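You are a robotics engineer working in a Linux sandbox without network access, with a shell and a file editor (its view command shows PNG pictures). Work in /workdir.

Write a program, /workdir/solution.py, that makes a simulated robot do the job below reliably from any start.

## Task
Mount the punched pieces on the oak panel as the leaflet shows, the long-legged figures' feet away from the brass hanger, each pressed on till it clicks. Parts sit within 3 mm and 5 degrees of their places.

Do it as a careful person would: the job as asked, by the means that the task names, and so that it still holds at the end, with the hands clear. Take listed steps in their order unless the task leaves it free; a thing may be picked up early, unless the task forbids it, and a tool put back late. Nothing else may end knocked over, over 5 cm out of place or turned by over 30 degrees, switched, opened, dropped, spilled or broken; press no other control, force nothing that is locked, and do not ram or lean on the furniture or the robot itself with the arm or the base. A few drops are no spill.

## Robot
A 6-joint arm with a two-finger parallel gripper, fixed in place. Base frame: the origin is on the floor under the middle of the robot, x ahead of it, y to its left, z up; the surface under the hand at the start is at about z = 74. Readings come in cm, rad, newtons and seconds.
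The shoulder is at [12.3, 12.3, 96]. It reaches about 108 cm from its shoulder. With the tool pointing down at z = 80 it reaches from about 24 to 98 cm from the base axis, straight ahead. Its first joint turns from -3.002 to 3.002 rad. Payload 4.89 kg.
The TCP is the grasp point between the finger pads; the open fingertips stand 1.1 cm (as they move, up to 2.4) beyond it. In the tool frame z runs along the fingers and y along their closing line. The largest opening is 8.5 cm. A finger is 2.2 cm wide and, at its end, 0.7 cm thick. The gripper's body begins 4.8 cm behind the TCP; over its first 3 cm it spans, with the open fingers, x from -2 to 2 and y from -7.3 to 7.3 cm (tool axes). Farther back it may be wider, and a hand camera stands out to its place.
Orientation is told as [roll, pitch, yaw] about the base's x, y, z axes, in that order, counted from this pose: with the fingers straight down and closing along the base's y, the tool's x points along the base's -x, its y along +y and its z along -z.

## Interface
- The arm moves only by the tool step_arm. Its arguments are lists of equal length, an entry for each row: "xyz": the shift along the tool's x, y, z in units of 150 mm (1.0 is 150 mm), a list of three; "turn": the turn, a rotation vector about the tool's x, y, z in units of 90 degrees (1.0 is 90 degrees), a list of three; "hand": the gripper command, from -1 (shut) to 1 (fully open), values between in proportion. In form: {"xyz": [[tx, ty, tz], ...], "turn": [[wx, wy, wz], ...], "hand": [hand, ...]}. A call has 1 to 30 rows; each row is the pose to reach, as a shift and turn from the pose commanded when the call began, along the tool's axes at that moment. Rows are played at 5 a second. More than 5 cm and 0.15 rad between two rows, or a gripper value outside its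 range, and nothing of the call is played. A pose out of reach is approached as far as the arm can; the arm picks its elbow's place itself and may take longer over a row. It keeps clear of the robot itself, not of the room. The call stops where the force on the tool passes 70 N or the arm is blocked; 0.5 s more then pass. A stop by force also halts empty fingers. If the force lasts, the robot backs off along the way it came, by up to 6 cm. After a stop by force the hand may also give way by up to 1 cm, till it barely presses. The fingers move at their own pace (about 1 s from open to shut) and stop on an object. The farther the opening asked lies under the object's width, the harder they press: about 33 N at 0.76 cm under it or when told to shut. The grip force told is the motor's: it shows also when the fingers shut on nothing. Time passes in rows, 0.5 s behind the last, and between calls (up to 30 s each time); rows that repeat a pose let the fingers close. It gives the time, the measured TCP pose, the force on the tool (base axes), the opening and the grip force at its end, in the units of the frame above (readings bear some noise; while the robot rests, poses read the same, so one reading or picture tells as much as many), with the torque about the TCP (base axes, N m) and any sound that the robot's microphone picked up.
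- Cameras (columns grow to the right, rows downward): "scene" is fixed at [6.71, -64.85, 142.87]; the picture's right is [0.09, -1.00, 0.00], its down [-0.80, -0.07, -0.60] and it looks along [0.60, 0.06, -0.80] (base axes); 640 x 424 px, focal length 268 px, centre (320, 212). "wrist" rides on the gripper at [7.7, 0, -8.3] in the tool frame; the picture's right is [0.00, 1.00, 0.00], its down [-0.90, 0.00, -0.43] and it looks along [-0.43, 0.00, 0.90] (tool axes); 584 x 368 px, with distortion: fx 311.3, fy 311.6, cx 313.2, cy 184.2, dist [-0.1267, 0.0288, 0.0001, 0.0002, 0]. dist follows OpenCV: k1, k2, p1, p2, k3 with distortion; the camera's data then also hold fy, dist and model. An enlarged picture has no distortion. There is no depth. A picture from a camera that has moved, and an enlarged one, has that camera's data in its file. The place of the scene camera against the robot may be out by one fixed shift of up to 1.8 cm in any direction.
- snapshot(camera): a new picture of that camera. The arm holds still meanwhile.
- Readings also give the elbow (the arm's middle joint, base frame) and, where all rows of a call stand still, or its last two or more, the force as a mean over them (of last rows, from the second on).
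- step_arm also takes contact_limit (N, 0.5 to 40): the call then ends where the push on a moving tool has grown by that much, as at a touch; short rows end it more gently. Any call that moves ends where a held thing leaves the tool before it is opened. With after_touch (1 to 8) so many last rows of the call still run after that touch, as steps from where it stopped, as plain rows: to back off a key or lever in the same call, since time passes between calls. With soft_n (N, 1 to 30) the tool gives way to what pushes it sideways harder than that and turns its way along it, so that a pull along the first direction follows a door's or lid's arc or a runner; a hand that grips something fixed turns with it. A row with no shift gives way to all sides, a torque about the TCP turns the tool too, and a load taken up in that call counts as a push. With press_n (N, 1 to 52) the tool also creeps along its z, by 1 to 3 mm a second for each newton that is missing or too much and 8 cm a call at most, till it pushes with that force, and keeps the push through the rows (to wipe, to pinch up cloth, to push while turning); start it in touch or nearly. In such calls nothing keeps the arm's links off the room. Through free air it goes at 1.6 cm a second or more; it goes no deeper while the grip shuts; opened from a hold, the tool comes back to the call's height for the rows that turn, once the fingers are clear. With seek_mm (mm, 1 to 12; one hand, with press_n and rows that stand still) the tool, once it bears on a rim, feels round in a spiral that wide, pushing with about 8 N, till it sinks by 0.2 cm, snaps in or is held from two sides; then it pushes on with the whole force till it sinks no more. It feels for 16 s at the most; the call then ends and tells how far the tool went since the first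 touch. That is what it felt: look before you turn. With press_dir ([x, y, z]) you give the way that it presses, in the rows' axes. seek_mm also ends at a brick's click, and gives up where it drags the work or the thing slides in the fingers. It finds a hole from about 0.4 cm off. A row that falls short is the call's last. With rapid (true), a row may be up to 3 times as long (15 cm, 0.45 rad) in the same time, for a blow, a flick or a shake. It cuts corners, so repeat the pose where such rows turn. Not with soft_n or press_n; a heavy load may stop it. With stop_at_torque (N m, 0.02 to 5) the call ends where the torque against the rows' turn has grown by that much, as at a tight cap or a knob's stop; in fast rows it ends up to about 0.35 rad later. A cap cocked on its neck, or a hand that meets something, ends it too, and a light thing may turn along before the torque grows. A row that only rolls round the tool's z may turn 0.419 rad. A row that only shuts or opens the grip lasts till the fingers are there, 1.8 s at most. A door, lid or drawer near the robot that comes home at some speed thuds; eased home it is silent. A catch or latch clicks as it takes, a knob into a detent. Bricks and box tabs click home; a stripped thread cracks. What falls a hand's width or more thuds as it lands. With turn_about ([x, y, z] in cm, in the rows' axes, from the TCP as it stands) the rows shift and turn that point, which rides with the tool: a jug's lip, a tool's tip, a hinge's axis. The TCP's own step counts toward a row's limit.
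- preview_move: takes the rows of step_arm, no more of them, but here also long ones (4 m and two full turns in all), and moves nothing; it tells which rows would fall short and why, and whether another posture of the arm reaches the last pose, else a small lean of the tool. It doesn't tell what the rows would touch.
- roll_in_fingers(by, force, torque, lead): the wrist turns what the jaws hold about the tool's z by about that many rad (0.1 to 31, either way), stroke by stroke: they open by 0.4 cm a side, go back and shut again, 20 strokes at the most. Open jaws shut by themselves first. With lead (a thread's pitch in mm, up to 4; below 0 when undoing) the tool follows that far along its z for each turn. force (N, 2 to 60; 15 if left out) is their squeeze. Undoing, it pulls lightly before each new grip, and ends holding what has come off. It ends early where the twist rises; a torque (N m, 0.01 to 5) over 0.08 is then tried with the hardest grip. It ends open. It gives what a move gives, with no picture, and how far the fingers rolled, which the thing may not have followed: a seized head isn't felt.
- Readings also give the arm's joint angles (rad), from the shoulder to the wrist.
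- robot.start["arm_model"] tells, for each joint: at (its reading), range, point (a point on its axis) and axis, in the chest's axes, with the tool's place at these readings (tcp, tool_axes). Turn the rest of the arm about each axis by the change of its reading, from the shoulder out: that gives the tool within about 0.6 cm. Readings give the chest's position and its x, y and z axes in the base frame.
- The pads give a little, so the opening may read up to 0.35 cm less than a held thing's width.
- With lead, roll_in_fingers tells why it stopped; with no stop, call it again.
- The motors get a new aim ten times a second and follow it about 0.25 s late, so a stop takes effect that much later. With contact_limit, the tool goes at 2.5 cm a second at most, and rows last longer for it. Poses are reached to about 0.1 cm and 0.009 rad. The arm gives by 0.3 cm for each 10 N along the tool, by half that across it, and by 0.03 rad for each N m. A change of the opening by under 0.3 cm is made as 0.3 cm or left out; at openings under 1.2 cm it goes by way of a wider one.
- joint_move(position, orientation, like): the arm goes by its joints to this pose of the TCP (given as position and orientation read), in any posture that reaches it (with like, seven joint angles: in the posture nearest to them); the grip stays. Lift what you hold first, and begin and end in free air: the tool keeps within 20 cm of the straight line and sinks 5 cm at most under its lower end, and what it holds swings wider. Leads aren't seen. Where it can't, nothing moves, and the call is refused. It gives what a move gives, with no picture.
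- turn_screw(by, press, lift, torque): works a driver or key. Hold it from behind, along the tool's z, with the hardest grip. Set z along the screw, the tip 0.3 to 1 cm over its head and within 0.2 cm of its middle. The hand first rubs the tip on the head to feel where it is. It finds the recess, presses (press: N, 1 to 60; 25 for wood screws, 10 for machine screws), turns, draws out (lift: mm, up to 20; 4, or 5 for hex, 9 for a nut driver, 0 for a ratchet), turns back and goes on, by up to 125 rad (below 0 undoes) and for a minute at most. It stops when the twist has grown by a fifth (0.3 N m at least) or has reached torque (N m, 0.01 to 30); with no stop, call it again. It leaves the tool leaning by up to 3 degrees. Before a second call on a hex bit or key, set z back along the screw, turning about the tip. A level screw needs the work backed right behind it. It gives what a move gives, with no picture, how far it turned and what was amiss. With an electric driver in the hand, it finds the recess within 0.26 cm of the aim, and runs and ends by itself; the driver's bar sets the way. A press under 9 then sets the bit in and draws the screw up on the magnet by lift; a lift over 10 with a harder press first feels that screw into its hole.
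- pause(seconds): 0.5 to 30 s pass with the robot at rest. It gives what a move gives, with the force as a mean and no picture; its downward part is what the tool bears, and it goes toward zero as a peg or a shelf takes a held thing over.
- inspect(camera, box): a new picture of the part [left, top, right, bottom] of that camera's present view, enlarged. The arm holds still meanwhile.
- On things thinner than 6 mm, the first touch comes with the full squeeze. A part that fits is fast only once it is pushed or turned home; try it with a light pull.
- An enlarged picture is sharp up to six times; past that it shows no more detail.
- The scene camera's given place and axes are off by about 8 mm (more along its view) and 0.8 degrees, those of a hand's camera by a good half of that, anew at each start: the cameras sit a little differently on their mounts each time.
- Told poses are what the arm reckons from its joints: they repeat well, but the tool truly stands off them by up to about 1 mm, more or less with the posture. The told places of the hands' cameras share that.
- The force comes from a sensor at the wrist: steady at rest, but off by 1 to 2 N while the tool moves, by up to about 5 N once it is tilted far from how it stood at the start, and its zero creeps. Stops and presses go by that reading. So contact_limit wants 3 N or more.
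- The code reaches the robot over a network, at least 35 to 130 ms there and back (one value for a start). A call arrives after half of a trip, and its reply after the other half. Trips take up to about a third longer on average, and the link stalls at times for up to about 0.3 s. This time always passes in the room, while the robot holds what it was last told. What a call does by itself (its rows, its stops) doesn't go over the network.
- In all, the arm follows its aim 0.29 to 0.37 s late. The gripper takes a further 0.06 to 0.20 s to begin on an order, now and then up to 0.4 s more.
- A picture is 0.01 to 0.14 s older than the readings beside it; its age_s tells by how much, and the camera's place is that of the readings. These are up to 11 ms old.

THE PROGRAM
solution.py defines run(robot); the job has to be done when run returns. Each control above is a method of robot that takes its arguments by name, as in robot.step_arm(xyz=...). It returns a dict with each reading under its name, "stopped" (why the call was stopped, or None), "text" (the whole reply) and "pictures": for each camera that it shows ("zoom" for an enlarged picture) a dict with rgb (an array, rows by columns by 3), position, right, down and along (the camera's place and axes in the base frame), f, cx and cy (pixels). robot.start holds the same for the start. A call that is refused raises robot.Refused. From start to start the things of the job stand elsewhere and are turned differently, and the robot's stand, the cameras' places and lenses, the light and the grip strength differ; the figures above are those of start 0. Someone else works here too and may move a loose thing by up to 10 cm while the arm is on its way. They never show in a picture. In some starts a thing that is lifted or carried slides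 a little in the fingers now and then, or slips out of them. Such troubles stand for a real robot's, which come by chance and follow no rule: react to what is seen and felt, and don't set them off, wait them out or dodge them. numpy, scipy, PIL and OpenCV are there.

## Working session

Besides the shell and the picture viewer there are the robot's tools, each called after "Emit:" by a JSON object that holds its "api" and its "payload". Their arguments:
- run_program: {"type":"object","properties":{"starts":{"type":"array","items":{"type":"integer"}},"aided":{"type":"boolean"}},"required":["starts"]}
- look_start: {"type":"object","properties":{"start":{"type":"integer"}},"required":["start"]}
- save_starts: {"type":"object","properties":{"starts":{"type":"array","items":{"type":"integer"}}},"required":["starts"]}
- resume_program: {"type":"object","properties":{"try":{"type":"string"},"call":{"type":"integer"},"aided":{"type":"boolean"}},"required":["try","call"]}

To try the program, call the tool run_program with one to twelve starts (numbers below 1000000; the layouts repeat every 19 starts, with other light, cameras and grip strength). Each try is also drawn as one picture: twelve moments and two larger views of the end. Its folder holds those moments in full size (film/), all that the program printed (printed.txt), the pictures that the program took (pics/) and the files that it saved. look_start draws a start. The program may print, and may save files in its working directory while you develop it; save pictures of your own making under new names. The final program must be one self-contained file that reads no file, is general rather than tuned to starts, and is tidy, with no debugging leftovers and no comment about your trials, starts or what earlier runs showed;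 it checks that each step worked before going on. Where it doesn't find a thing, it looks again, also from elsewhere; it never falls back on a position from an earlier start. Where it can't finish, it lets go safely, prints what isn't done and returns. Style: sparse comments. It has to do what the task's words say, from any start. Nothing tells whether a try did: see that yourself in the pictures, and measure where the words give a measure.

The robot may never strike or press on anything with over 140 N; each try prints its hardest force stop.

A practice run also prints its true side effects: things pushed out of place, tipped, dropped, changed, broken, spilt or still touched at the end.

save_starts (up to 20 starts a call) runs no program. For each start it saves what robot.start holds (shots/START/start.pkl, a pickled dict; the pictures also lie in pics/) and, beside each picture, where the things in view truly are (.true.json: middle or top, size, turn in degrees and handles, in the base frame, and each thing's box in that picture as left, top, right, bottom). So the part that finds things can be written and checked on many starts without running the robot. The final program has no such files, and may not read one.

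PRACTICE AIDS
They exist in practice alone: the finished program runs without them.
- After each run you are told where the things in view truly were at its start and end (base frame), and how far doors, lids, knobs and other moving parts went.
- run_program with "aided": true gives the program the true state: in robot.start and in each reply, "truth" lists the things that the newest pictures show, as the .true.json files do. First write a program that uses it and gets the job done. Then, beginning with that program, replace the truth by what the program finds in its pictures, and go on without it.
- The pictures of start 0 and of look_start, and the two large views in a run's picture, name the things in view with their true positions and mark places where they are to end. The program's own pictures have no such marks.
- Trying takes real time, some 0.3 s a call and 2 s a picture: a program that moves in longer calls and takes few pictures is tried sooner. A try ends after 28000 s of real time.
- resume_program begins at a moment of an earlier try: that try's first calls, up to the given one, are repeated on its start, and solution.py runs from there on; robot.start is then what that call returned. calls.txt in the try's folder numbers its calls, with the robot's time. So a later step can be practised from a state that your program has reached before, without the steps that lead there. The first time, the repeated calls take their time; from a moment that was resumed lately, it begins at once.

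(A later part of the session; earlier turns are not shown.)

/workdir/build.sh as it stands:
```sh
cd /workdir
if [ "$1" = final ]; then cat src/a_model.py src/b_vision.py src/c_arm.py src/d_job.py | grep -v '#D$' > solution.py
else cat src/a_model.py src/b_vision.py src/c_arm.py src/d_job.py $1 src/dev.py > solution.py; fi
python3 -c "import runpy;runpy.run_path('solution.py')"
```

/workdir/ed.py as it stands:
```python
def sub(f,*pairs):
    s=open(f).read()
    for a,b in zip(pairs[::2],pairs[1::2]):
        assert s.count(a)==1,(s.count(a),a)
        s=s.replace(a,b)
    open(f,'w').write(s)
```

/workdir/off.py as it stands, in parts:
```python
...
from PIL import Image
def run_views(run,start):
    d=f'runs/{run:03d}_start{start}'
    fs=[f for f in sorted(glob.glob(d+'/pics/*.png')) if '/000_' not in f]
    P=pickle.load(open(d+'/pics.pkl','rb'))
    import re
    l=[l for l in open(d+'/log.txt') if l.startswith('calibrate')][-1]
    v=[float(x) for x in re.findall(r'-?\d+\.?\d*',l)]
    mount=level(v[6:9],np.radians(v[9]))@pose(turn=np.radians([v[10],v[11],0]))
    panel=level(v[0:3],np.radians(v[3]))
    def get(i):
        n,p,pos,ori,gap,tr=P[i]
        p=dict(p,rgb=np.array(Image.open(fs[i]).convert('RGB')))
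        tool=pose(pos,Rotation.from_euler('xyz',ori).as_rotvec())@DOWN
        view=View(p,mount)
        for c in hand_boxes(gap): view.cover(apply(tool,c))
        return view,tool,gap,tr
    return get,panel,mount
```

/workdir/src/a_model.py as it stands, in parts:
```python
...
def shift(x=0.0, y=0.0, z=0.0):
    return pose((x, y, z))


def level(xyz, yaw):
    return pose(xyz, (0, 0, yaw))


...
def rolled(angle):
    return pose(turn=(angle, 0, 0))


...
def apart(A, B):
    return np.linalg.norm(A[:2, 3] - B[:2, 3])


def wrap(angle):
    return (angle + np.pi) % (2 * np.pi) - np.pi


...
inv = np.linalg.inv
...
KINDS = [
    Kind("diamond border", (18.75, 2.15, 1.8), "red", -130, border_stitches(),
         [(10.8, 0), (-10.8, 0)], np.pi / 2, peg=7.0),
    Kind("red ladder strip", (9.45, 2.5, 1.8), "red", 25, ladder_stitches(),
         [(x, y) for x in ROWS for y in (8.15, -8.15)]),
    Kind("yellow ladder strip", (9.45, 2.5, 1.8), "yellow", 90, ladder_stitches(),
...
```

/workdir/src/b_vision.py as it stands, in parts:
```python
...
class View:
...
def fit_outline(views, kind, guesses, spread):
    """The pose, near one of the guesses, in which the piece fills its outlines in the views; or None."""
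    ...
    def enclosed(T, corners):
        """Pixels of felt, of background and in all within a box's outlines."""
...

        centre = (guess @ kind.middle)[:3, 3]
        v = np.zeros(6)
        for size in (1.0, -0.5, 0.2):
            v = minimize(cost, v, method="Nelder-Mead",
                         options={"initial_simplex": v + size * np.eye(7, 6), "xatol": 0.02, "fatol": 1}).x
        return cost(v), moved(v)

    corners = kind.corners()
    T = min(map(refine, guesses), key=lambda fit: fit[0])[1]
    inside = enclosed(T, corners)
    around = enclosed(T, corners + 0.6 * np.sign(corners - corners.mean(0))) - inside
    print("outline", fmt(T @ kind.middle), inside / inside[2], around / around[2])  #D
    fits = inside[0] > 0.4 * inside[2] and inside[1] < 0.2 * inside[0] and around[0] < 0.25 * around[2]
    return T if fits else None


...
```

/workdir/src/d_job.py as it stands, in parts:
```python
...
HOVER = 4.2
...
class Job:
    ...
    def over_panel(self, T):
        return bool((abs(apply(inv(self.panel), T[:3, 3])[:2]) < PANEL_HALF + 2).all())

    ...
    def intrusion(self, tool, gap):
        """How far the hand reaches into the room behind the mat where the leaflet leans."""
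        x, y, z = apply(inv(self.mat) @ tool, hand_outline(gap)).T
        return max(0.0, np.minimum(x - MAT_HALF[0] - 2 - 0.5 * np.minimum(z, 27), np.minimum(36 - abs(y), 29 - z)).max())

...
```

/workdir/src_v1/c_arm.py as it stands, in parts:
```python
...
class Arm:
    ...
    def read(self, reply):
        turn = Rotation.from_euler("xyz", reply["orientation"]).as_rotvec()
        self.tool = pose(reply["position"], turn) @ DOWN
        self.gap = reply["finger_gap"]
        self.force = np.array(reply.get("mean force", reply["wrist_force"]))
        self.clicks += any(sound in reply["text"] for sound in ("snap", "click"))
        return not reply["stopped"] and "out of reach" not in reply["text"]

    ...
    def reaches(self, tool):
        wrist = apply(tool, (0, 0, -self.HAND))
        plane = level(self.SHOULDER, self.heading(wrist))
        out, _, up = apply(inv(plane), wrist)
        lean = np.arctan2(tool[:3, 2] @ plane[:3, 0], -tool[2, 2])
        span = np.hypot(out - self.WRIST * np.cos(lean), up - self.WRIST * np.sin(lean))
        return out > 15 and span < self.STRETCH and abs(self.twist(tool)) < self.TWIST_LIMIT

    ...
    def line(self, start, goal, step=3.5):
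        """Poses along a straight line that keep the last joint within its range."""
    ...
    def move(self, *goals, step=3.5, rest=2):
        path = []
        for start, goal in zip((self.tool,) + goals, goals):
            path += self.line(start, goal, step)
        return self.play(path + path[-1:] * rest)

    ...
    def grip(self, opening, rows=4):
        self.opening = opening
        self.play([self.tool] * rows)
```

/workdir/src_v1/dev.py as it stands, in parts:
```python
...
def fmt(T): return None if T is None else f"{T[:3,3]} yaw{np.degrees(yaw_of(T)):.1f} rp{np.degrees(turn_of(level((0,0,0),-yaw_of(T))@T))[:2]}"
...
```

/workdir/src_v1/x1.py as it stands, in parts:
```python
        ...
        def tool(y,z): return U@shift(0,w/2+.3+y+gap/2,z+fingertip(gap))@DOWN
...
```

```bash
cd /workdir && python3 - <<'E'
from ed import sub
sub('src/b_vision.py','''    corners = kind.corners()
    T = min''','''    outward = np.sign(kind.corners() - kind.corners().mean(0))
    corners = kind.corners() + GROW * outward
    T = min''','corners + 0.6 * np.sign(corners - corners.mean(0)))','corners + 0.6 * outward)')
sub('off.py',"def run_views(run,start):","def run_views(run,start,cal=None):","open(d+'/log.txt') if l.startswith('calibrate')","open(f'runs/{cal or run:03d}_start{start}/log.txt') if l.startswith('calibrate')")
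E
ls runs/011_start13/pics | head -5
cat > t8.py <<'E'
exec(open('off.py').read())
get,panel,mount=run_views(11,13,8)
k=KINDS[1]
for GROW in (0,.05,.1,.15):
    t=time.time()
    T=fit_outline([get(i)[0] for i in (6,7,8)],k,[level((97.5,-1.5,75.85),1.69)@rolled(a)@inv(k.middle) for a in (0,1.57)],(1,1,1,.2,.2,.2))
    for i in (9,10): T=fit_outline([get(i)[0]],k,[T],(0.7, 0.7, 0.03, 0.01, 0.01, 0.1))
    print(time.time()-t)
E
python3 t8.py
```

```text
139_wrist.json
139_wrist.png
142_wrist.json
142_wrist.png
144_wrist.json
outline [97.16 -1.41 75.65] yaw96.8 rp[-7.77 -0.66] [0.99 0.01 1.  ] [0.07 0.93 1.  ]
outline [97.15 -1.26 75.7 ] yaw97.3 rp[-7.58 -0.14] [1. 0. 1.] [0.13 0.88 1.  ]
outline [97.11 -1.23 75.79] yaw97.1 rp[-7.3  0.7] [1. 0. 1.] [0.12 0.87 1.  ]
0.5125341415405273
outline [97.18 -1.42 75.55] yaw96.8 rp[-7.67 -0.38] [0.97 0.03 1.  ] [0.03 0.97 1.  ]
outline [97.2  -1.35 75.57] yaw96.4 rp[-7.58 -0.33] [0.99 0.   1.  ] [0.08 0.93 1.  ]
outline [97.16 -1.27 75.61] yaw97.2 rp[-7.03  0.42] [0.99 0.   1.  ] [0.09 0.91 1.  ]
0.5103044509887695
outline [97.19 -1.42 75.44] yaw96.8 rp[-5.82 -0.8 ] [0.95 0.05 1.  ] [0.01 0.99 1.  ]
outline [97.19 -1.35 75.45] yaw97.1 rp[-5.8 -1. ] [0.99 0.01 1.  ] [0.04 0.97 1.  ]
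outline [97.18 -1.3  75.47] yaw97.0 rp[-5.64 -0.85] [0.99 0.01 1.  ] [0.06 0.94 1.  ]
0.48781704902648926
outline [97.19 -1.45 75.28] yaw96.9 rp[-1.5  -1.12] [0.92 0.08 1.  ] [0.01 0.99 1.  ]
outline [97.19 -1.47 75.28] yaw96.6 rp[-2.05 -2.13] [0.97 0.02 1.  ] [0.02 0.99 1.  ]
outline [97.18 -1.39 75.28] yaw96.7 rp[-1.75 -2.02] [0.98 0.02 1.  ] [0.05 0.94 1.  ]
0.46994924545288086
```

```bash
cd /workdir && python3 - <<'E'
from ed import sub
sub('src/b_vision.py','GROW * outward','0.05 * outward','''    inside = enclosed(T, corners)
''','''    # Outlines tell the roll only roughly: a piece that seems to lie nearly flat is taken to do so.
    roll = wrap(4 * np.arctan2(T[2, 1], T[2, 2])) / 4
    if abs(roll) < 0.25 and abs(T[2, 0]) < 0.8:
        T = T @ kind.middle @ rolled(-roll) @ inv(kind.middle)
    inside = enclosed(T, corners)
''')
E
cat > src/xd.py <<'E'

# practice only: lets go of the piece on the way now and then, to exercise the recovery
_carry=Job.carry
_rng=None
def _drop_carry(self,T):
    global _rng
    if _rng is None: _rng=np.random.default_rng(int(abs(self.mount[0,3])*1e5)); self.dropped=[]
    arm=self.arm; kind,in_hand=self.held
    if self.over_panel(T) and apart(T,arm.tool)>5 and len(self.mounted) not in self.dropped:
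        self.dropped.append(len(self.mounted))
        if _rng.random()<0.55:
            goal=T@inv(in_hand); f=_rng.uniform(.15,1.0)
            up=shift(z=self.panel[2,3]+HOVER+kind.height-T[2,3])@goal
            start=shift(z=up[2,3]-arm.tool[2,3])@arm.tool
            path=arm.line(start,up,1.0); at=path[int(f*len(path))]
            if self.intrusion(at@rolled(.8),5)+self.intrusion(at@rolled(-.8),5)==0:
                roll=_rng.choice((-1,1))*_rng.uniform(.3,.95)
                at=shift(z=1.5*abs(roll))@at@rolled(roll)
            if arm.reaches(at):
                arm.move(start,at)
                print('DROP',round(f,2),fmt(at@in_hand))
                arm.grip(8.5,3); arm.move(shift(z=3)@at); arm.grip(1.3,3)
                return False
    return _carry(self,T)
Job.carry=_drop_carry
E
sh build.sh src/xd.py
```

```text
(no output)
```

Emit:
{"api": "run_program", "payload": {"starts": [12,0,3,4,7,14], "aided": true}}

```text
start 12: the program ran to its end; ended at 437 s after 231 calls; force stops 0; side effects: none; picture: runs/012_start12/film.png
truly, at the start (base frame, cm): oak panel middle [62.4, -21.8, 75.7], turned -50.0 degrees; diamond border middle [76.4, 5.6, 75.5], turned -135.0 degrees; diamond border middle [27.7, -39.5, 75.5], turned -126.0 degrees; red ladder strip middle [74.8, 11.3, 75.5], turned 146.0 degrees; red ladder strip middle [107.6, -8.3, 75.5], turned 103.0 degrees; red ladder strip middle [67.4, -41.0, 75.5], turned 162.0 degrees; red ladder strip middle [45.0, -36.8, 75.5], turned 164.0 degrees; yellow ladder strip middle [94.5, 3.9, 75.5], turned -29.0 degrees; yellow ladder strip middle [53.0, -62.8, 75.5], turned -126.0 degrees; horned figure block middle [81.4, -3.6, 76.3], turned -133.0 degrees; horned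 figure block middle [52.4, -51.7, 76.3], turned 45.0 degrees; long-legged figure block middle [93.9, -15.6, 76.1], turned -18.0 degrees; long-legged figure block middle [30.7, -55.4, 76.1], turned -151.0 degrees; teal project board middle [64.4, -24.8, 74.3], turned -135.0 degrees; panel leaflet middle [83.1, -51.4, 87.3], turned -134.0 degrees
truly, at the end (base frame, cm): oak panel middle [62.4, -21.8, 75.7], turned -50.0 degrees; diamond border middle [69.8, -15.5, 77.1], turned 130.0 degrees; diamond border middle [53.3, -29.5, 77.1], turned 130.0 degrees; red ladder strip middle [59.9, -13.2, 77.1], turned -50.0 degrees; red ladder strip middle [107.6, -8.3, 75.5], turned 103.0 degrees; red ladder strip middle [67.4, -41.0, 75.5], turned 162.0 degrees; red ladder strip middle [63.1, -31.9, 77.1], turned 130.0 degrees; yellow ladder strip middle [94.5, 3.9, 75.5], turned -29.0 degrees; yellow ladder strip middle [53.0, -62.8, 75.5], turned -126.0 degrees; horned figure block middle [81.4, -3.6, 76.3], turned -133.0 degrees; horned figure block middle [52.4, -51.7, 76.3], turned 45.0 degrees; long-legged figure block middle [93.9, -15.6, 76.1], turned -18.0 degrees; long-legged figure block middle [30.7, -55.4, 76.1], turned -151.0 degrees
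Stopped: a red ladder strip did not go on in several tries. Not mounted: 2 x red ladder strip, 2 x yellow ladder strip, 2 x horned figure block, 2 x long-legged figure block. tries 32 snaps 4 lay 2
real 443 cpu 69 pics 86

start 0: the program ran to its end; ended at 711 s after 358 calls; force stops 0; side effects: none; picture: runs/012_start0/film.png
truly, at the start (base frame, cm): oak panel middle [43.4, -28.3, 75.7], turned -148.0 degrees; diamond border middle [55.2, -1.5, 75.5], turned -135.0 degrees; diamond border middle [28.4, -39.6, 75.5], turned 140.0 degrees; red ladder strip middle [66.4, -8.0, 75.5], turned 50.0 degrees; red ladder strip middle [78.6, -18.6, 75.5], turned 53.0 degrees; red ladder strip middle [16.3, -57.5, 75.5], turned -50.0 degrees; red ladder strip middle [37.5, -65.3, 75.3], turned -32.0 degrees; yellow ladder strip middle [70.0, 0.0, 75.5], turned 97.0 degrees; yellow ladder strip middle [27.4, -72.8, 75.5], turned 137.0 degrees; horned figure block middle [60.2, -10.7, 76.3], turned -133.0 degrees; horned figure block middle [28.7, -60.2, 76.3], turned 154.0 degrees; long-legged figure block middle [85.1, -7.0, 76.1], turned -134.0 degrees; long-legged figure block middle [11.1, -47.7, 76.1], turned -132.0 degrees; teal project board middle [43.2, -31.9, 74.3], turned -135.0 degrees
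truly, at the end (base frame, cm): oak panel middle [43.4, -28.3, 75.7], turned -148.0 degrees; diamond border middle [37.0, -18.2, 77.1], turned -148.0 degrees; diamond border middle [48.5, -36.4, 77.1], turned -147.0 degrees; red ladder strip middle [47.0, -18.9, 77.1], turned 32.0 degrees; red ladder strip middle [33.3, -27.6, 77.1], turned -148.0 degrees; red ladder strip middle [52.2, -27.0, 77.1], turned 32.0 degrees; red ladder strip middle [38.5, -35.8, 77.1], turned 32.0 degrees; yellow ladder strip middle [40.2, -23.3, 77.1], turned 32.0 degrees; yellow ladder strip middle [45.3, -31.4, 77.1], turned -148.0 degrees; horned figure block middle [48.8, -29.2, 77.9], turned -147.0 degrees; horned figure block middle [41.9, -33.6, 77.9], turned -147.0 degrees; long-legged figure block middle [43.6, -21.1, 77.7], turned -148.0 degrees; long-legged figure block middle [36.7, -25.5, 77.7], turned -148.0 degrees; teal project board middle [43.2, -31.9, 74.3], turned -135.0 degrees
All twelve pieces are mounted. tries 20 snaps 12 lay 3
real 712 cpu 102 pics 102

start 3: the program ran to its end; ended at 836 s after 290 calls; force stops 0; side effects: none; picture: runs/012_start3/film.png
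truly, at the start (base frame, cm): oak panel middle [47.9, -36.6, 75.7], turned -135.0 degrees; diamond border middle [67.1, -4.6, 75.5], turned -58.0 degrees; diamond border middle [18.7, -45.1, 75.5], turned -119.0 degrees; red ladder strip middle [66.0, -33.5, 75.5], turned -121.0 degrees; red ladder strip middle [86.4, -23.0, 75.4], turned 164.0 degrees; red ladder strip middle [45.1, -59.1, 75.5], turned -44.0 degrees; red ladder strip middle [38.3, -51.9, 75.5], turned -18.0 degrees; yellow ladder strip middle [74.5, -2.0, 75.5], turned -152.0 degrees; yellow ladder strip middle [23.5, -68.8, 75.5], turned 157.0 degrees; horned figure block middle [62.4, -16.3, 76.3], turned 38.0 degrees; horned figure block middle [34.7, -62.3, 76.3], turned 45.0 degrees; long-legged figure block middle [71.1, -25.9, 76.1], turned 42.0 degrees; long-legged figure block middle [10.0, -61.9, 76.1], turned -80.0 degrees; teal project board middle [46.7, -35.4, 74.3], turned -135.0 degrees
truly, at the end (base frame, cm): oak panel middle [47.9, -36.6, 75.7], turned -135.0 degrees; diamond border middle [39.5, -28.2, 77.1], turned -135.0 degrees; diamond border middle [54.7, -43.4, 77.1], turned -135.0 degrees; red ladder strip middle [66.0, -33.5, 75.5], turned -121.0 degrees; red ladder strip middle [86.4, -23.0, 75.4], turned 164.0 degrees; red ladder strip middle [45.1, -59.1, 75.5], turned -44.0 degrees; red ladder strip middle [39.6, -48.6, 75.9], turned 47.0 degrees; yellow ladder strip middle [74.5, -2.0, 75.5], turned -152.0 degrees; yellow ladder strip middle [23.5, -68.8, 75.5], turned 157.0 degrees; horned figure block middle [62.4, -16.3, 76.3], turned 38.0 degrees; horned figure block middle [34.7, -62.3, 76.3], turned 45.0 degrees; long-legged figure block middle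 [71.1, -25.9, 76.1], turned 42.0 degrees; long-legged figure block middle [10.0, -61.9, 76.1], turned -80.0 degrees; teal project board middle [46.7, -35.4, 74.3], turned -135.0 degrees; panel leaflet middle [69.3, -61.2, 87.3], turned -127.0 degrees
Stopped: a red ladder strip did not go on in several tries. Not mounted: 4 x red ladder strip, 2 x yellow ladder strip, 2 x horned figure block, 2 x long-legged figure block. tries 26 snaps 2 lay 0
real 805 cpu 247 pics 133

start 4: the program ran to its end; ended at 527 s after 242 calls; force stops 0; side effects: none; picture: runs/012_start4/film.png
truly, at the start (base frame, cm): oak panel middle [47.4, -14.0, 75.7], turned 59.0 degrees; diamond border middle [60.0, 14.1, 75.5], turned -128.0 degrees; diamond border middle [26.9, -54.0, 75.5], turned -134.0 degrees; red ladder strip middle [65.9, 1.7, 75.5], turned -179.0 degrees; red ladder strip middle [89.3, -6.1, 75.4], turned -146.0 degrees; red ladder strip middle [21.3, -25.0, 75.5], turned 128.0 degrees; red ladder strip middle [35.9, -34.9, 75.5], turned 60.0 degrees; yellow ladder strip middle [76.1, 10.9, 75.5], turned -145.0 degrees; yellow ladder strip middle [15.4, -53.9, 75.5], turned -148.0 degrees; horned figure block middle [75.5, -7.2, 76.3], turned 47.0 degrees; horned figure block middle [37.5, -56.5, 76.3], turned -110.0 degrees; long-legged figure block middle [86.8, 5.9, 76.1], turned 150.0 degrees; long-legged figure block middle [21.6, -45.4, 76.1], turned 28.0 degrees; teal project board middle [46.7, -21.3, 74.3], turned -135.0 degrees
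truly, at the end (base frame, cm): oak panel middle [47.4, -14.0, 75.7], turned 59.0 degrees; diamond border middle [57.6, -20.1, 77.1], turned -121.0 degrees; diamond border middle [39.1, -9.0, 77.1], turned -121.0 degrees; red ladder strip middle [56.7, -10.1, 77.1], turned 59.0 degrees; red ladder strip middle [48.3, -24.0, 77.1], turned 59.0 degrees; red ladder strip middle [48.5, -5.1, 77.1], turned -121.0 degrees; red ladder strip middle [40.0, -19.0, 77.1], turned 58.0 degrees; yellow ladder strip middle [76.1, 10.9, 75.5], turned -145.0 degrees; yellow ladder strip middle [34.7, -32.5, 79.4], turned 48.0 degrees; horned figure block middle [75.5, -7.2, 76.3], turned 47.0 degrees; horned figure block middle [37.5, -56.5, 76.3], turned -110.0 degrees; long-legged figure block middle [86.8, 5.9, 76.1], turned 150.0 degrees; long-legged figure block middle [21.6, -45.4, 76.1], turned 28.0 degrees; teal project board middle [46.7, -21.3, 74.3], turned -135.0 degrees; panel leaflet middle [75.6, -41.8, 87.3], turned -138.0 degrees
Stopped: a yellow ladder strip could not be carried on. Not mounted: 2 x yellow ladder strip, 2 x horned figure block, 2 x long-legged figure block. tries 15 snaps 6 lay 6
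real 527 cpu 77 pics 67

start 7: the program ran to its end; ended at 959 s after 408 calls; force stops 0; side effects: none; picture: runs/012_start7/film.png
truly, at the start (base frame, cm): oak panel middle [58.3, -19.3, 75.7], turned -135.0 degrees; diamond border middle [70.9, 7.7, 75.5], turned -8.0 degrees; diamond border middle [38.4, -27.9, 75.5], turned 115.0 degrees; red ladder strip middle [66.7, -1.9, 75.5], turned 47.0 degrees; red ladder strip middle [101.6, 3.4, 75.5], turned 37.0 degrees; red ladder strip middle [26.3, -32.5, 75.5], turned 109.0 degrees; red ladder strip middle [54.4, -39.5, 75.5], turned 6.0 degrees; yellow ladder strip middle [85.8, 12.7, 75.5], turned 2.0 degrees; yellow ladder strip middle [19.8, -44.4, 75.5], turned -94.0 degrees; horned figure block middle [77.1, -12.9, 76.3], turned -173.0 degrees; horned figure block middle [45.2, -45.0, 76.3], turned 45.0 degrees; long-legged figure block middle [85.7, -5.2, 76.1], turned 132.0 degrees; long-legged figure block middle [38.7, -49.9, 76.1], turned 40.0 degrees; teal project board middle [57.1, -18.1, 74.3], turned -135.0 degrees
truly, at the end (base frame, cm): oak panel middle [58.3, -19.3, 75.7], turned -135.0 degrees; diamond border middle [49.8, -10.9, 77.1], turned -135.0 degrees; diamond border middle [65.2, -26.1, 77.1], turned -135.0 degrees; red ladder strip middle [59.8, -9.3, 77.1], turned 45.0 degrees; red ladder strip middle [26.3, -32.5, 75.5], turned 109.0 degrees; red ladder strip middle [48.6, -32.0, 75.5], turned -135.0 degrees; yellow ladder strip middle [19.8, -44.4, 75.5], turned -94.0 degrees; horned figure block middle [77.1, -12.9, 76.3], turned -173.0 degrees; horned figure block middle [45.2, -45.0, 76.3], turned 45.0 degrees; long-legged figure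 block middle [38.7, -49.9, 76.1], turned 40.0 degrees; teal project board middle [57.1, -18.1, 74.3], turned -135.0 degrees
Stopped: a red ladder strip did not go on in several tries. Not mounted: 3 x red ladder strip, 2 x yellow ladder strip, 2 x horned figure block, 2 x long-legged figure block. tries 32 snaps 3 lay 2
real 905 cpu 187 pics 163

start 14: the program ran to its end; ended at 405 s after 359 calls; force stops 0; side effects: none; picture: runs/012_start14/film.png
truly, at the start (base frame, cm): oak panel middle [37.6, -34.2, 75.7], turned -130.0 degrees; diamond border middle [55.5, -1.2, 75.5], turned -135.0 degrees; diamond border middle [6.4, -40.9, 75.2], turned -136.0 degrees; red ladder strip middle [62.0, -25.4, 75.5], turned 17.0 degrees; red ladder strip middle [87.0, -8.7, 75.5], turned 19.0 degrees; red ladder strip middle [25.8, -73.4, 75.5], turned -145.0 degrees; red ladder strip middle [18.8, -46.0, 75.5], turned -14.0 degrees; yellow ladder strip middle [57.8, -10.4, 75.5], turned 3.0 degrees; yellow ladder strip middle [26.0, -61.1, 75.5], turned -141.0 degrees; horned figure block middle [78.2, 0.0, 76.3], turned 34.0 degrees; horned figure block middle [31.2, -58.4, 76.3], turned 45.0 degrees; long-legged figure block middle [72.5, -18.7, 76.1], turned -45.0 degrees; long-legged figure block middle [18.5, -65.6, 76.1], turned -55.0 degrees
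truly, at the end (base frame, cm): oak panel middle [37.6, -34.3, 75.7], turned -130.0 degrees; diamond border middle [45.0, -40.4, 77.1], turned -129.0 degrees; diamond border middle [6.4, -40.9, 75.2], turned -136.0 degrees; red ladder strip middle [62.0, -25.4, 75.5], turned 17.0 degrees; red ladder strip middle [87.0, -8.7, 75.5], turned 19.0 degrees; red ladder strip middle [25.8, -73.4, 75.5], turned -145.0 degrees; red ladder strip middle [18.8, -46.0, 75.5], turned -14.0 degrees; yellow ladder strip middle [57.8, -10.4, 75.5], turned 3.0 degrees; yellow ladder strip middle [26.0, -61.1, 75.5], turned -141.0 degrees; horned figure block middle [78.2, 0.0, 76.3], turned 34.0 degrees; horned figure block middle [31.2, -58.4, 76.3], turned 45.0 degrees; long-legged figure block middle [72.5, -18.7, 76.1], turned -45.0 degrees; long-legged figure block middle [18.5, -65.6, 76.1], turned -55.0 degrees
Stopped: a diamond border did not go on in several tries. Not mounted: 1 x diamond border, 4 x red ladder strip, 2 x yellow ladder strip, 2 x horned figure block, 2 x long-legged figure block. tries 26 snaps 1 lay 0
real 454 cpu 45 pics 87
```

```bash
cd /workdir; ls; wc -l src/*.py; cat src/a_model.py
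```

```text
ba0.py
build.sh
cal1.npy
col0.py
dump.py
ed.py
err.py
lib0.py
mkres.py
mont.py
odd.py
off.py
off0.py
pat0.py
pat1.npy
pat10.npy
pat11.npy
pat12.npy
pat2.npy
pat3.npy
pat7.npy
pat8.npy
pat9.npy
pics
pk.py
runs
shots
solution.py
src
src_v1
start0
t1.py
t2.py
t3.py
t4.py
t5.py
t6.py
t7.py
t8.py
  223 src/a_model.py
  398 src/b_vision.py
  100 src/c_arm.py
  546 src/d_job.py
   32 src/dev.py
   38 src/x1.py
   89 src/x_job.py
   25 src/xd.py
   17 src/xr.py
   19 src/xr_.py
 1487 total
"""Mounts the twelve punched pieces on the oak panel, in the leaflet's order.

Lengths are in cm, poses are 4 x 4 matrices in the base frame. A piece's frame lies in the middle
of its stitched face, x along it (toward a figure's head). The panel's frame lies in the middle of
its floor, x toward the hanger. The mat's frame lies on its top, x away from the robot.
"""
import itertools

import cv2
import numpy as np
from scipy.optimize import least_squares, minimize
from scipy.spatial.transform import Rotation


# ---------------------------------------------------------------- geometry

def pose(xyz=(0, 0, 0), turn=(0, 0, 0)):
    T = np.eye(4)
    T[:3, :3] = cv2.Rodrigues(np.array(turn, float))[0]
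    T[:3, 3] = xyz
    return T


def shift(x=0.0, y=0.0, z=0.0):
    return pose((x, y, z))


def level(xyz, yaw):
    return pose(xyz, (0, 0, yaw))


def pitched(angle):
    return pose(turn=(0, angle, 0))


def rolled(angle):
    return pose(turn=(angle, 0, 0))


def apply(T, points):
    return np.asarray(points, float) @ T[:3, :3].T + T[:3, 3]


def turn_of(T):
    return Rotation.from_matrix(T[:3, :3]).as_rotvec()


def yaw_of(T):
    return np.arctan2(T[1, 0] - T[0, 1], T[0, 0] + T[1, 1])


def tilt_of(T):
    return np.arccos(np.clip(T[2, 2], -1, 1))


def apart(A, B):
    return np.linalg.norm(A[:2, 3] - B[:2, 3])


def wrap(angle):
    return (angle + np.pi) % (2 * np.pi) - np.pi


def ticks(half, step):
    n = int(half / step + 1e-6)
    return np.arange(-n, n + 1) * step


def grid(half_x, half_y, step):
    x, y = np.meshgrid(ticks(half_x, step), ticks(half_y, step))
    return np.dstack([x, y, 0 * x])


def box(xs, ys, zs):
    return np.array(list(itertools.product(xs, ys, zs)), float)


def clearance(points, T, corners):
    """How far each point lies outside the box with these corners in frame T."""
    q = apply(inv(T), points)
    return np.maximum(corners.min(0) - q, q - corners.max(0)).max(-1)


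def blur(image, sigma):
    return cv2.GaussianBlur(np.asarray(image, np.float32), (0, 0), sigma)


inv = np.linalg.inv
HALF_TURN = level((0, 0, 0), np.pi)
DOWN = pitched(np.pi)


# ---------------------------------------------------------------- the kit

STITCH = 0.18
# The figures' stitches: one word of 30 bits for each row, from the foot end to the head end.
HORNED_ROWS = """0 0 0 80 f003e0 1f003f0 3f803f0 7f803f8 7f003f8 fe080dc e01c01c 1c01c01c 1c01e01c
1c03e018 1c03e038 1e03e078 f03e0f0 783e1e0 3c1e3c0 1f9cf80 ffff00 7ffe00 1ff800 1e780 bffc0 3ff9e0
dffe60 e7f9a0 dff6e0 f1e340 67ffe0 7fffe0 7fffe0 fc41f0 1f0e078 3e0f03c 3c0f03c 780f01e 701f81e
601f80e e01f81e e00f01e e00f01c e0073fc 7f063f8 7f007f8 7f807f0 3f007f0 1f003e0 400000 0 0 0"""
LEGGED_ROWS = """0 c1e00 163100 222100 622100 222300 3a2e00 62800 62800 63800""" + " 63000" * 18 + """
63018 6023018 6033018 703f03c f03f07c 783f0fc 7c3f9f8 7fffff8 7fffff8 3fffff8 1fffff0 ffffe0 3ff700
f000 1f800 1f800 1f800 1f800 1f800 1f000 1f000 e000 e000 4000 0"""


def figure_stitches(rows):
    return np.array([[int(word, 16) >> (29 - bit) & 1 for word in rows.split()] for bit in range(30)])


def ladder_stitches():
    stitches = np.ones((14, 53))
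    stitches[3:11, np.isin(np.arange(53) % 13, (2, 3, 6, 7, 10, 11))] = 0
    stitches[[2, 11]] = 0
    return stitches


def border_stitches():
    across, along = np.mgrid[:12, :105]
    return abs((along + 2) % 12 - 6) + abs(across - 5.5) > 5


class Kind:
    """A sort of piece: its size, its yarn's pattern and its places on the panel."""

    def __init__(self, name, size, yarn, contrast, stitches, places, place_yaw=0.0, peg=3.0, grip_depth=0.9):
        self.name, self.yarn, self.contrast, self.peg, self.grip_depth = name, yarn, contrast, peg, grip_depth
        self.length, self.width, self.height = size
        self.middle = shift(z=-self.height / 2)
        self.stitches = np.float32(stitches)
        self.directed = yarn == "white"
        self.places = [level((x, y, self.height), place_yaw) for x, y in places]

    def pattern(self, points):
        fine = blur(np.kron(self.stitches, np.ones((6, 6))), 1)
        at = np.float32(points[..., :2] / (STITCH / 6) + (np.array(fine.shape[::-1]) - 1) / 2)
        return cv2.remap(fine, at, None, cv2.INTER_LINEAR)

    def shade(self, rgb):
        """Brightness, scaled so that the yarn stands out by about one, and capped against glare."""
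        return np.minimum(rgb @ np.float32((0.3, 0.59, 0.11)) / self.contrast, 2.8)

    def face(self, step, margin=-0.22):
        return grid(self.length / 2 + margin, self.width / 2 + margin, step)

    def corners(self, margin=0.0):
        x, y = self.length / 2 + margin, self.width / 2 + margin
        return box((-x, x), (-y, y), (-self.height, 0))

    def side(self, quarter):
        """One of the four long sides: its frame, its width and the depth behind it."""
        width, depth = (self.height, self.width) if quarter % 2 else (self.width, self.height)
        return self.middle @ rolled(quarter * np.pi / 2) @ shift(z=depth / 2), width, depth

    def span(self, hold):
        return self.width if abs(hold[1, 1]) > 0.7 else self.height

    def hold(self, quarter, flip, offset=0.0, pitch=0.0, roll=0.0, skew=0.0, short=0.0):
        """A grasp over one side: the tool's pose in the piece's frame, and the opening to come with."""
        frame, width, height = self.side(quarter)
        opening = width + (1.4 if quarter else 0.8) + 2.5 * abs(skew) + 0.4 * abs(roll)
        dip = 1.1 * abs(np.sin(pitch)) + (opening / 2 + 0.7) * abs(np.sin(roll))
        depth = min(self.grip_depth + dip, height - (0 if roll else 0.25) - dip) - short
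        return (frame @ level((0, 0, -depth), flip) @ level((-offset, 0, 0), skew) @ rolled(roll) @ pitched(pitch)
                @ DOWN @ shift(z=-fingertip(width))), opening


class Piece:
    """A loose piece, as last seen."""

    def __init__(self, kind, T, quality):
        self.kind, self.pose, self.quality = kind, T, quality


ROWS = (4.825, -4.825)
KINDS = [
    Kind("diamond border", (18.75, 2.15, 1.8), "red", -130, border_stitches(),
         [(10.8, 0), (-10.8, 0)], np.pi / 2, peg=7.0),
    Kind("red ladder strip", (9.45, 2.5, 1.8), "red", 25, ladder_stitches(),
         [(x, y) for x in ROWS for y in (8.15, -8.15)]),
    Kind("yellow ladder strip", (9.45, 2.5, 1.8), "yellow", 90, ladder_stitches(),
         [(x, 0) for x in ROWS]),
    Kind("horned figure block", (9.45, 5.35, 3.4), "white", 160, figure_stitches(HORNED_ROWS),
         [(ROWS[0], 4.075), (ROWS[0], -4.075)], grip_depth=1.3),
    Kind("long-legged figure block", (9.45, 5.35, 3.0), "white", 160, figure_stitches(LEGGED_ROWS),
         [(ROWS[1], 4.075), (ROWS[1], -4.075)], grip_depth=1.0),
]
PEGS = np.array([apply(place, (side * kind.peg, 0, 0.28 - kind.height))
                 for kind in KINDS for place in kind.places for side in (-1, 1)])
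PANEL_HALF = np.array([13.4, 10.9])
PANEL_FLOOR, RIM_HEIGHT, RIM_WIDTH = 1.6, 0.7, 1.3
MAT_HALF = np.array([18.5, 48.0])
MAT_TOP, MAT_THICKNESS = 74.6, 0.6


# ---------------------------------------------------------------- the hand

CAMERA, SIGHT = np.array([7.7, 0.0, -8.3]), np.array([-0.43, 0.0, 0.903])


def fingertip(gap):
    """How far the fingertips stand beyond the TCP."""
    return np.interp(gap, (0, 2.3, 3.6, 5.4, 6.6, 8.5), (2.34, 2.38, 2.28, 1.99, 1.71, 1.1))


def hand_boxes(gap):
    tip, y = fingertip(gap), gap / 2 - 0.03
    pad = box((-1.15, 1.15), (y, y + 0.8), (tip - 4, tip + 0.05))
    back = box((-0.8, 0.8), (y, y + 1.5), (tip - 4, tip - 0.3))
    knuckle = box((-1.5, 1.5), (y, y + 2.0), (tip - 7, tip - 3.1))
    link = np.vstack([box((-0.9, 0.9), (y + 1, y + 3.9), (tip - 3.4,)), box((-1.2, 1.2), (3, 7.6), (-6,))])
    return [part * (1, side, 1) for part in (pad, back, knuckle, link) for side in (-1, 1)]


def hand_outline(gap):
    """Outermost points of the fingers, the gripper's body, the camera and the wrist."""
    tip, y = fingertip(gap), gap / 2
    return np.vstack([box((-1.1, 0, 1.1), (-y - 0.7, y + 0.7), (tip,)),
                      box((-0.7, 0.7), (-y - 1.4, y + 1.4), (tip - 1,)),
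                      box((-1, 1), (-y - 3.8, y + 3.8), (tip - 3.6,)),
                      box((-2, 2), (-7, 7), (-5,)), box((-4, 4), (-4, 4), (-8,)),
                      box((6.5, 10), (-2.5, 2.5), (-7,)), box((-7, 7), (-7, 7), (-22,))])
```

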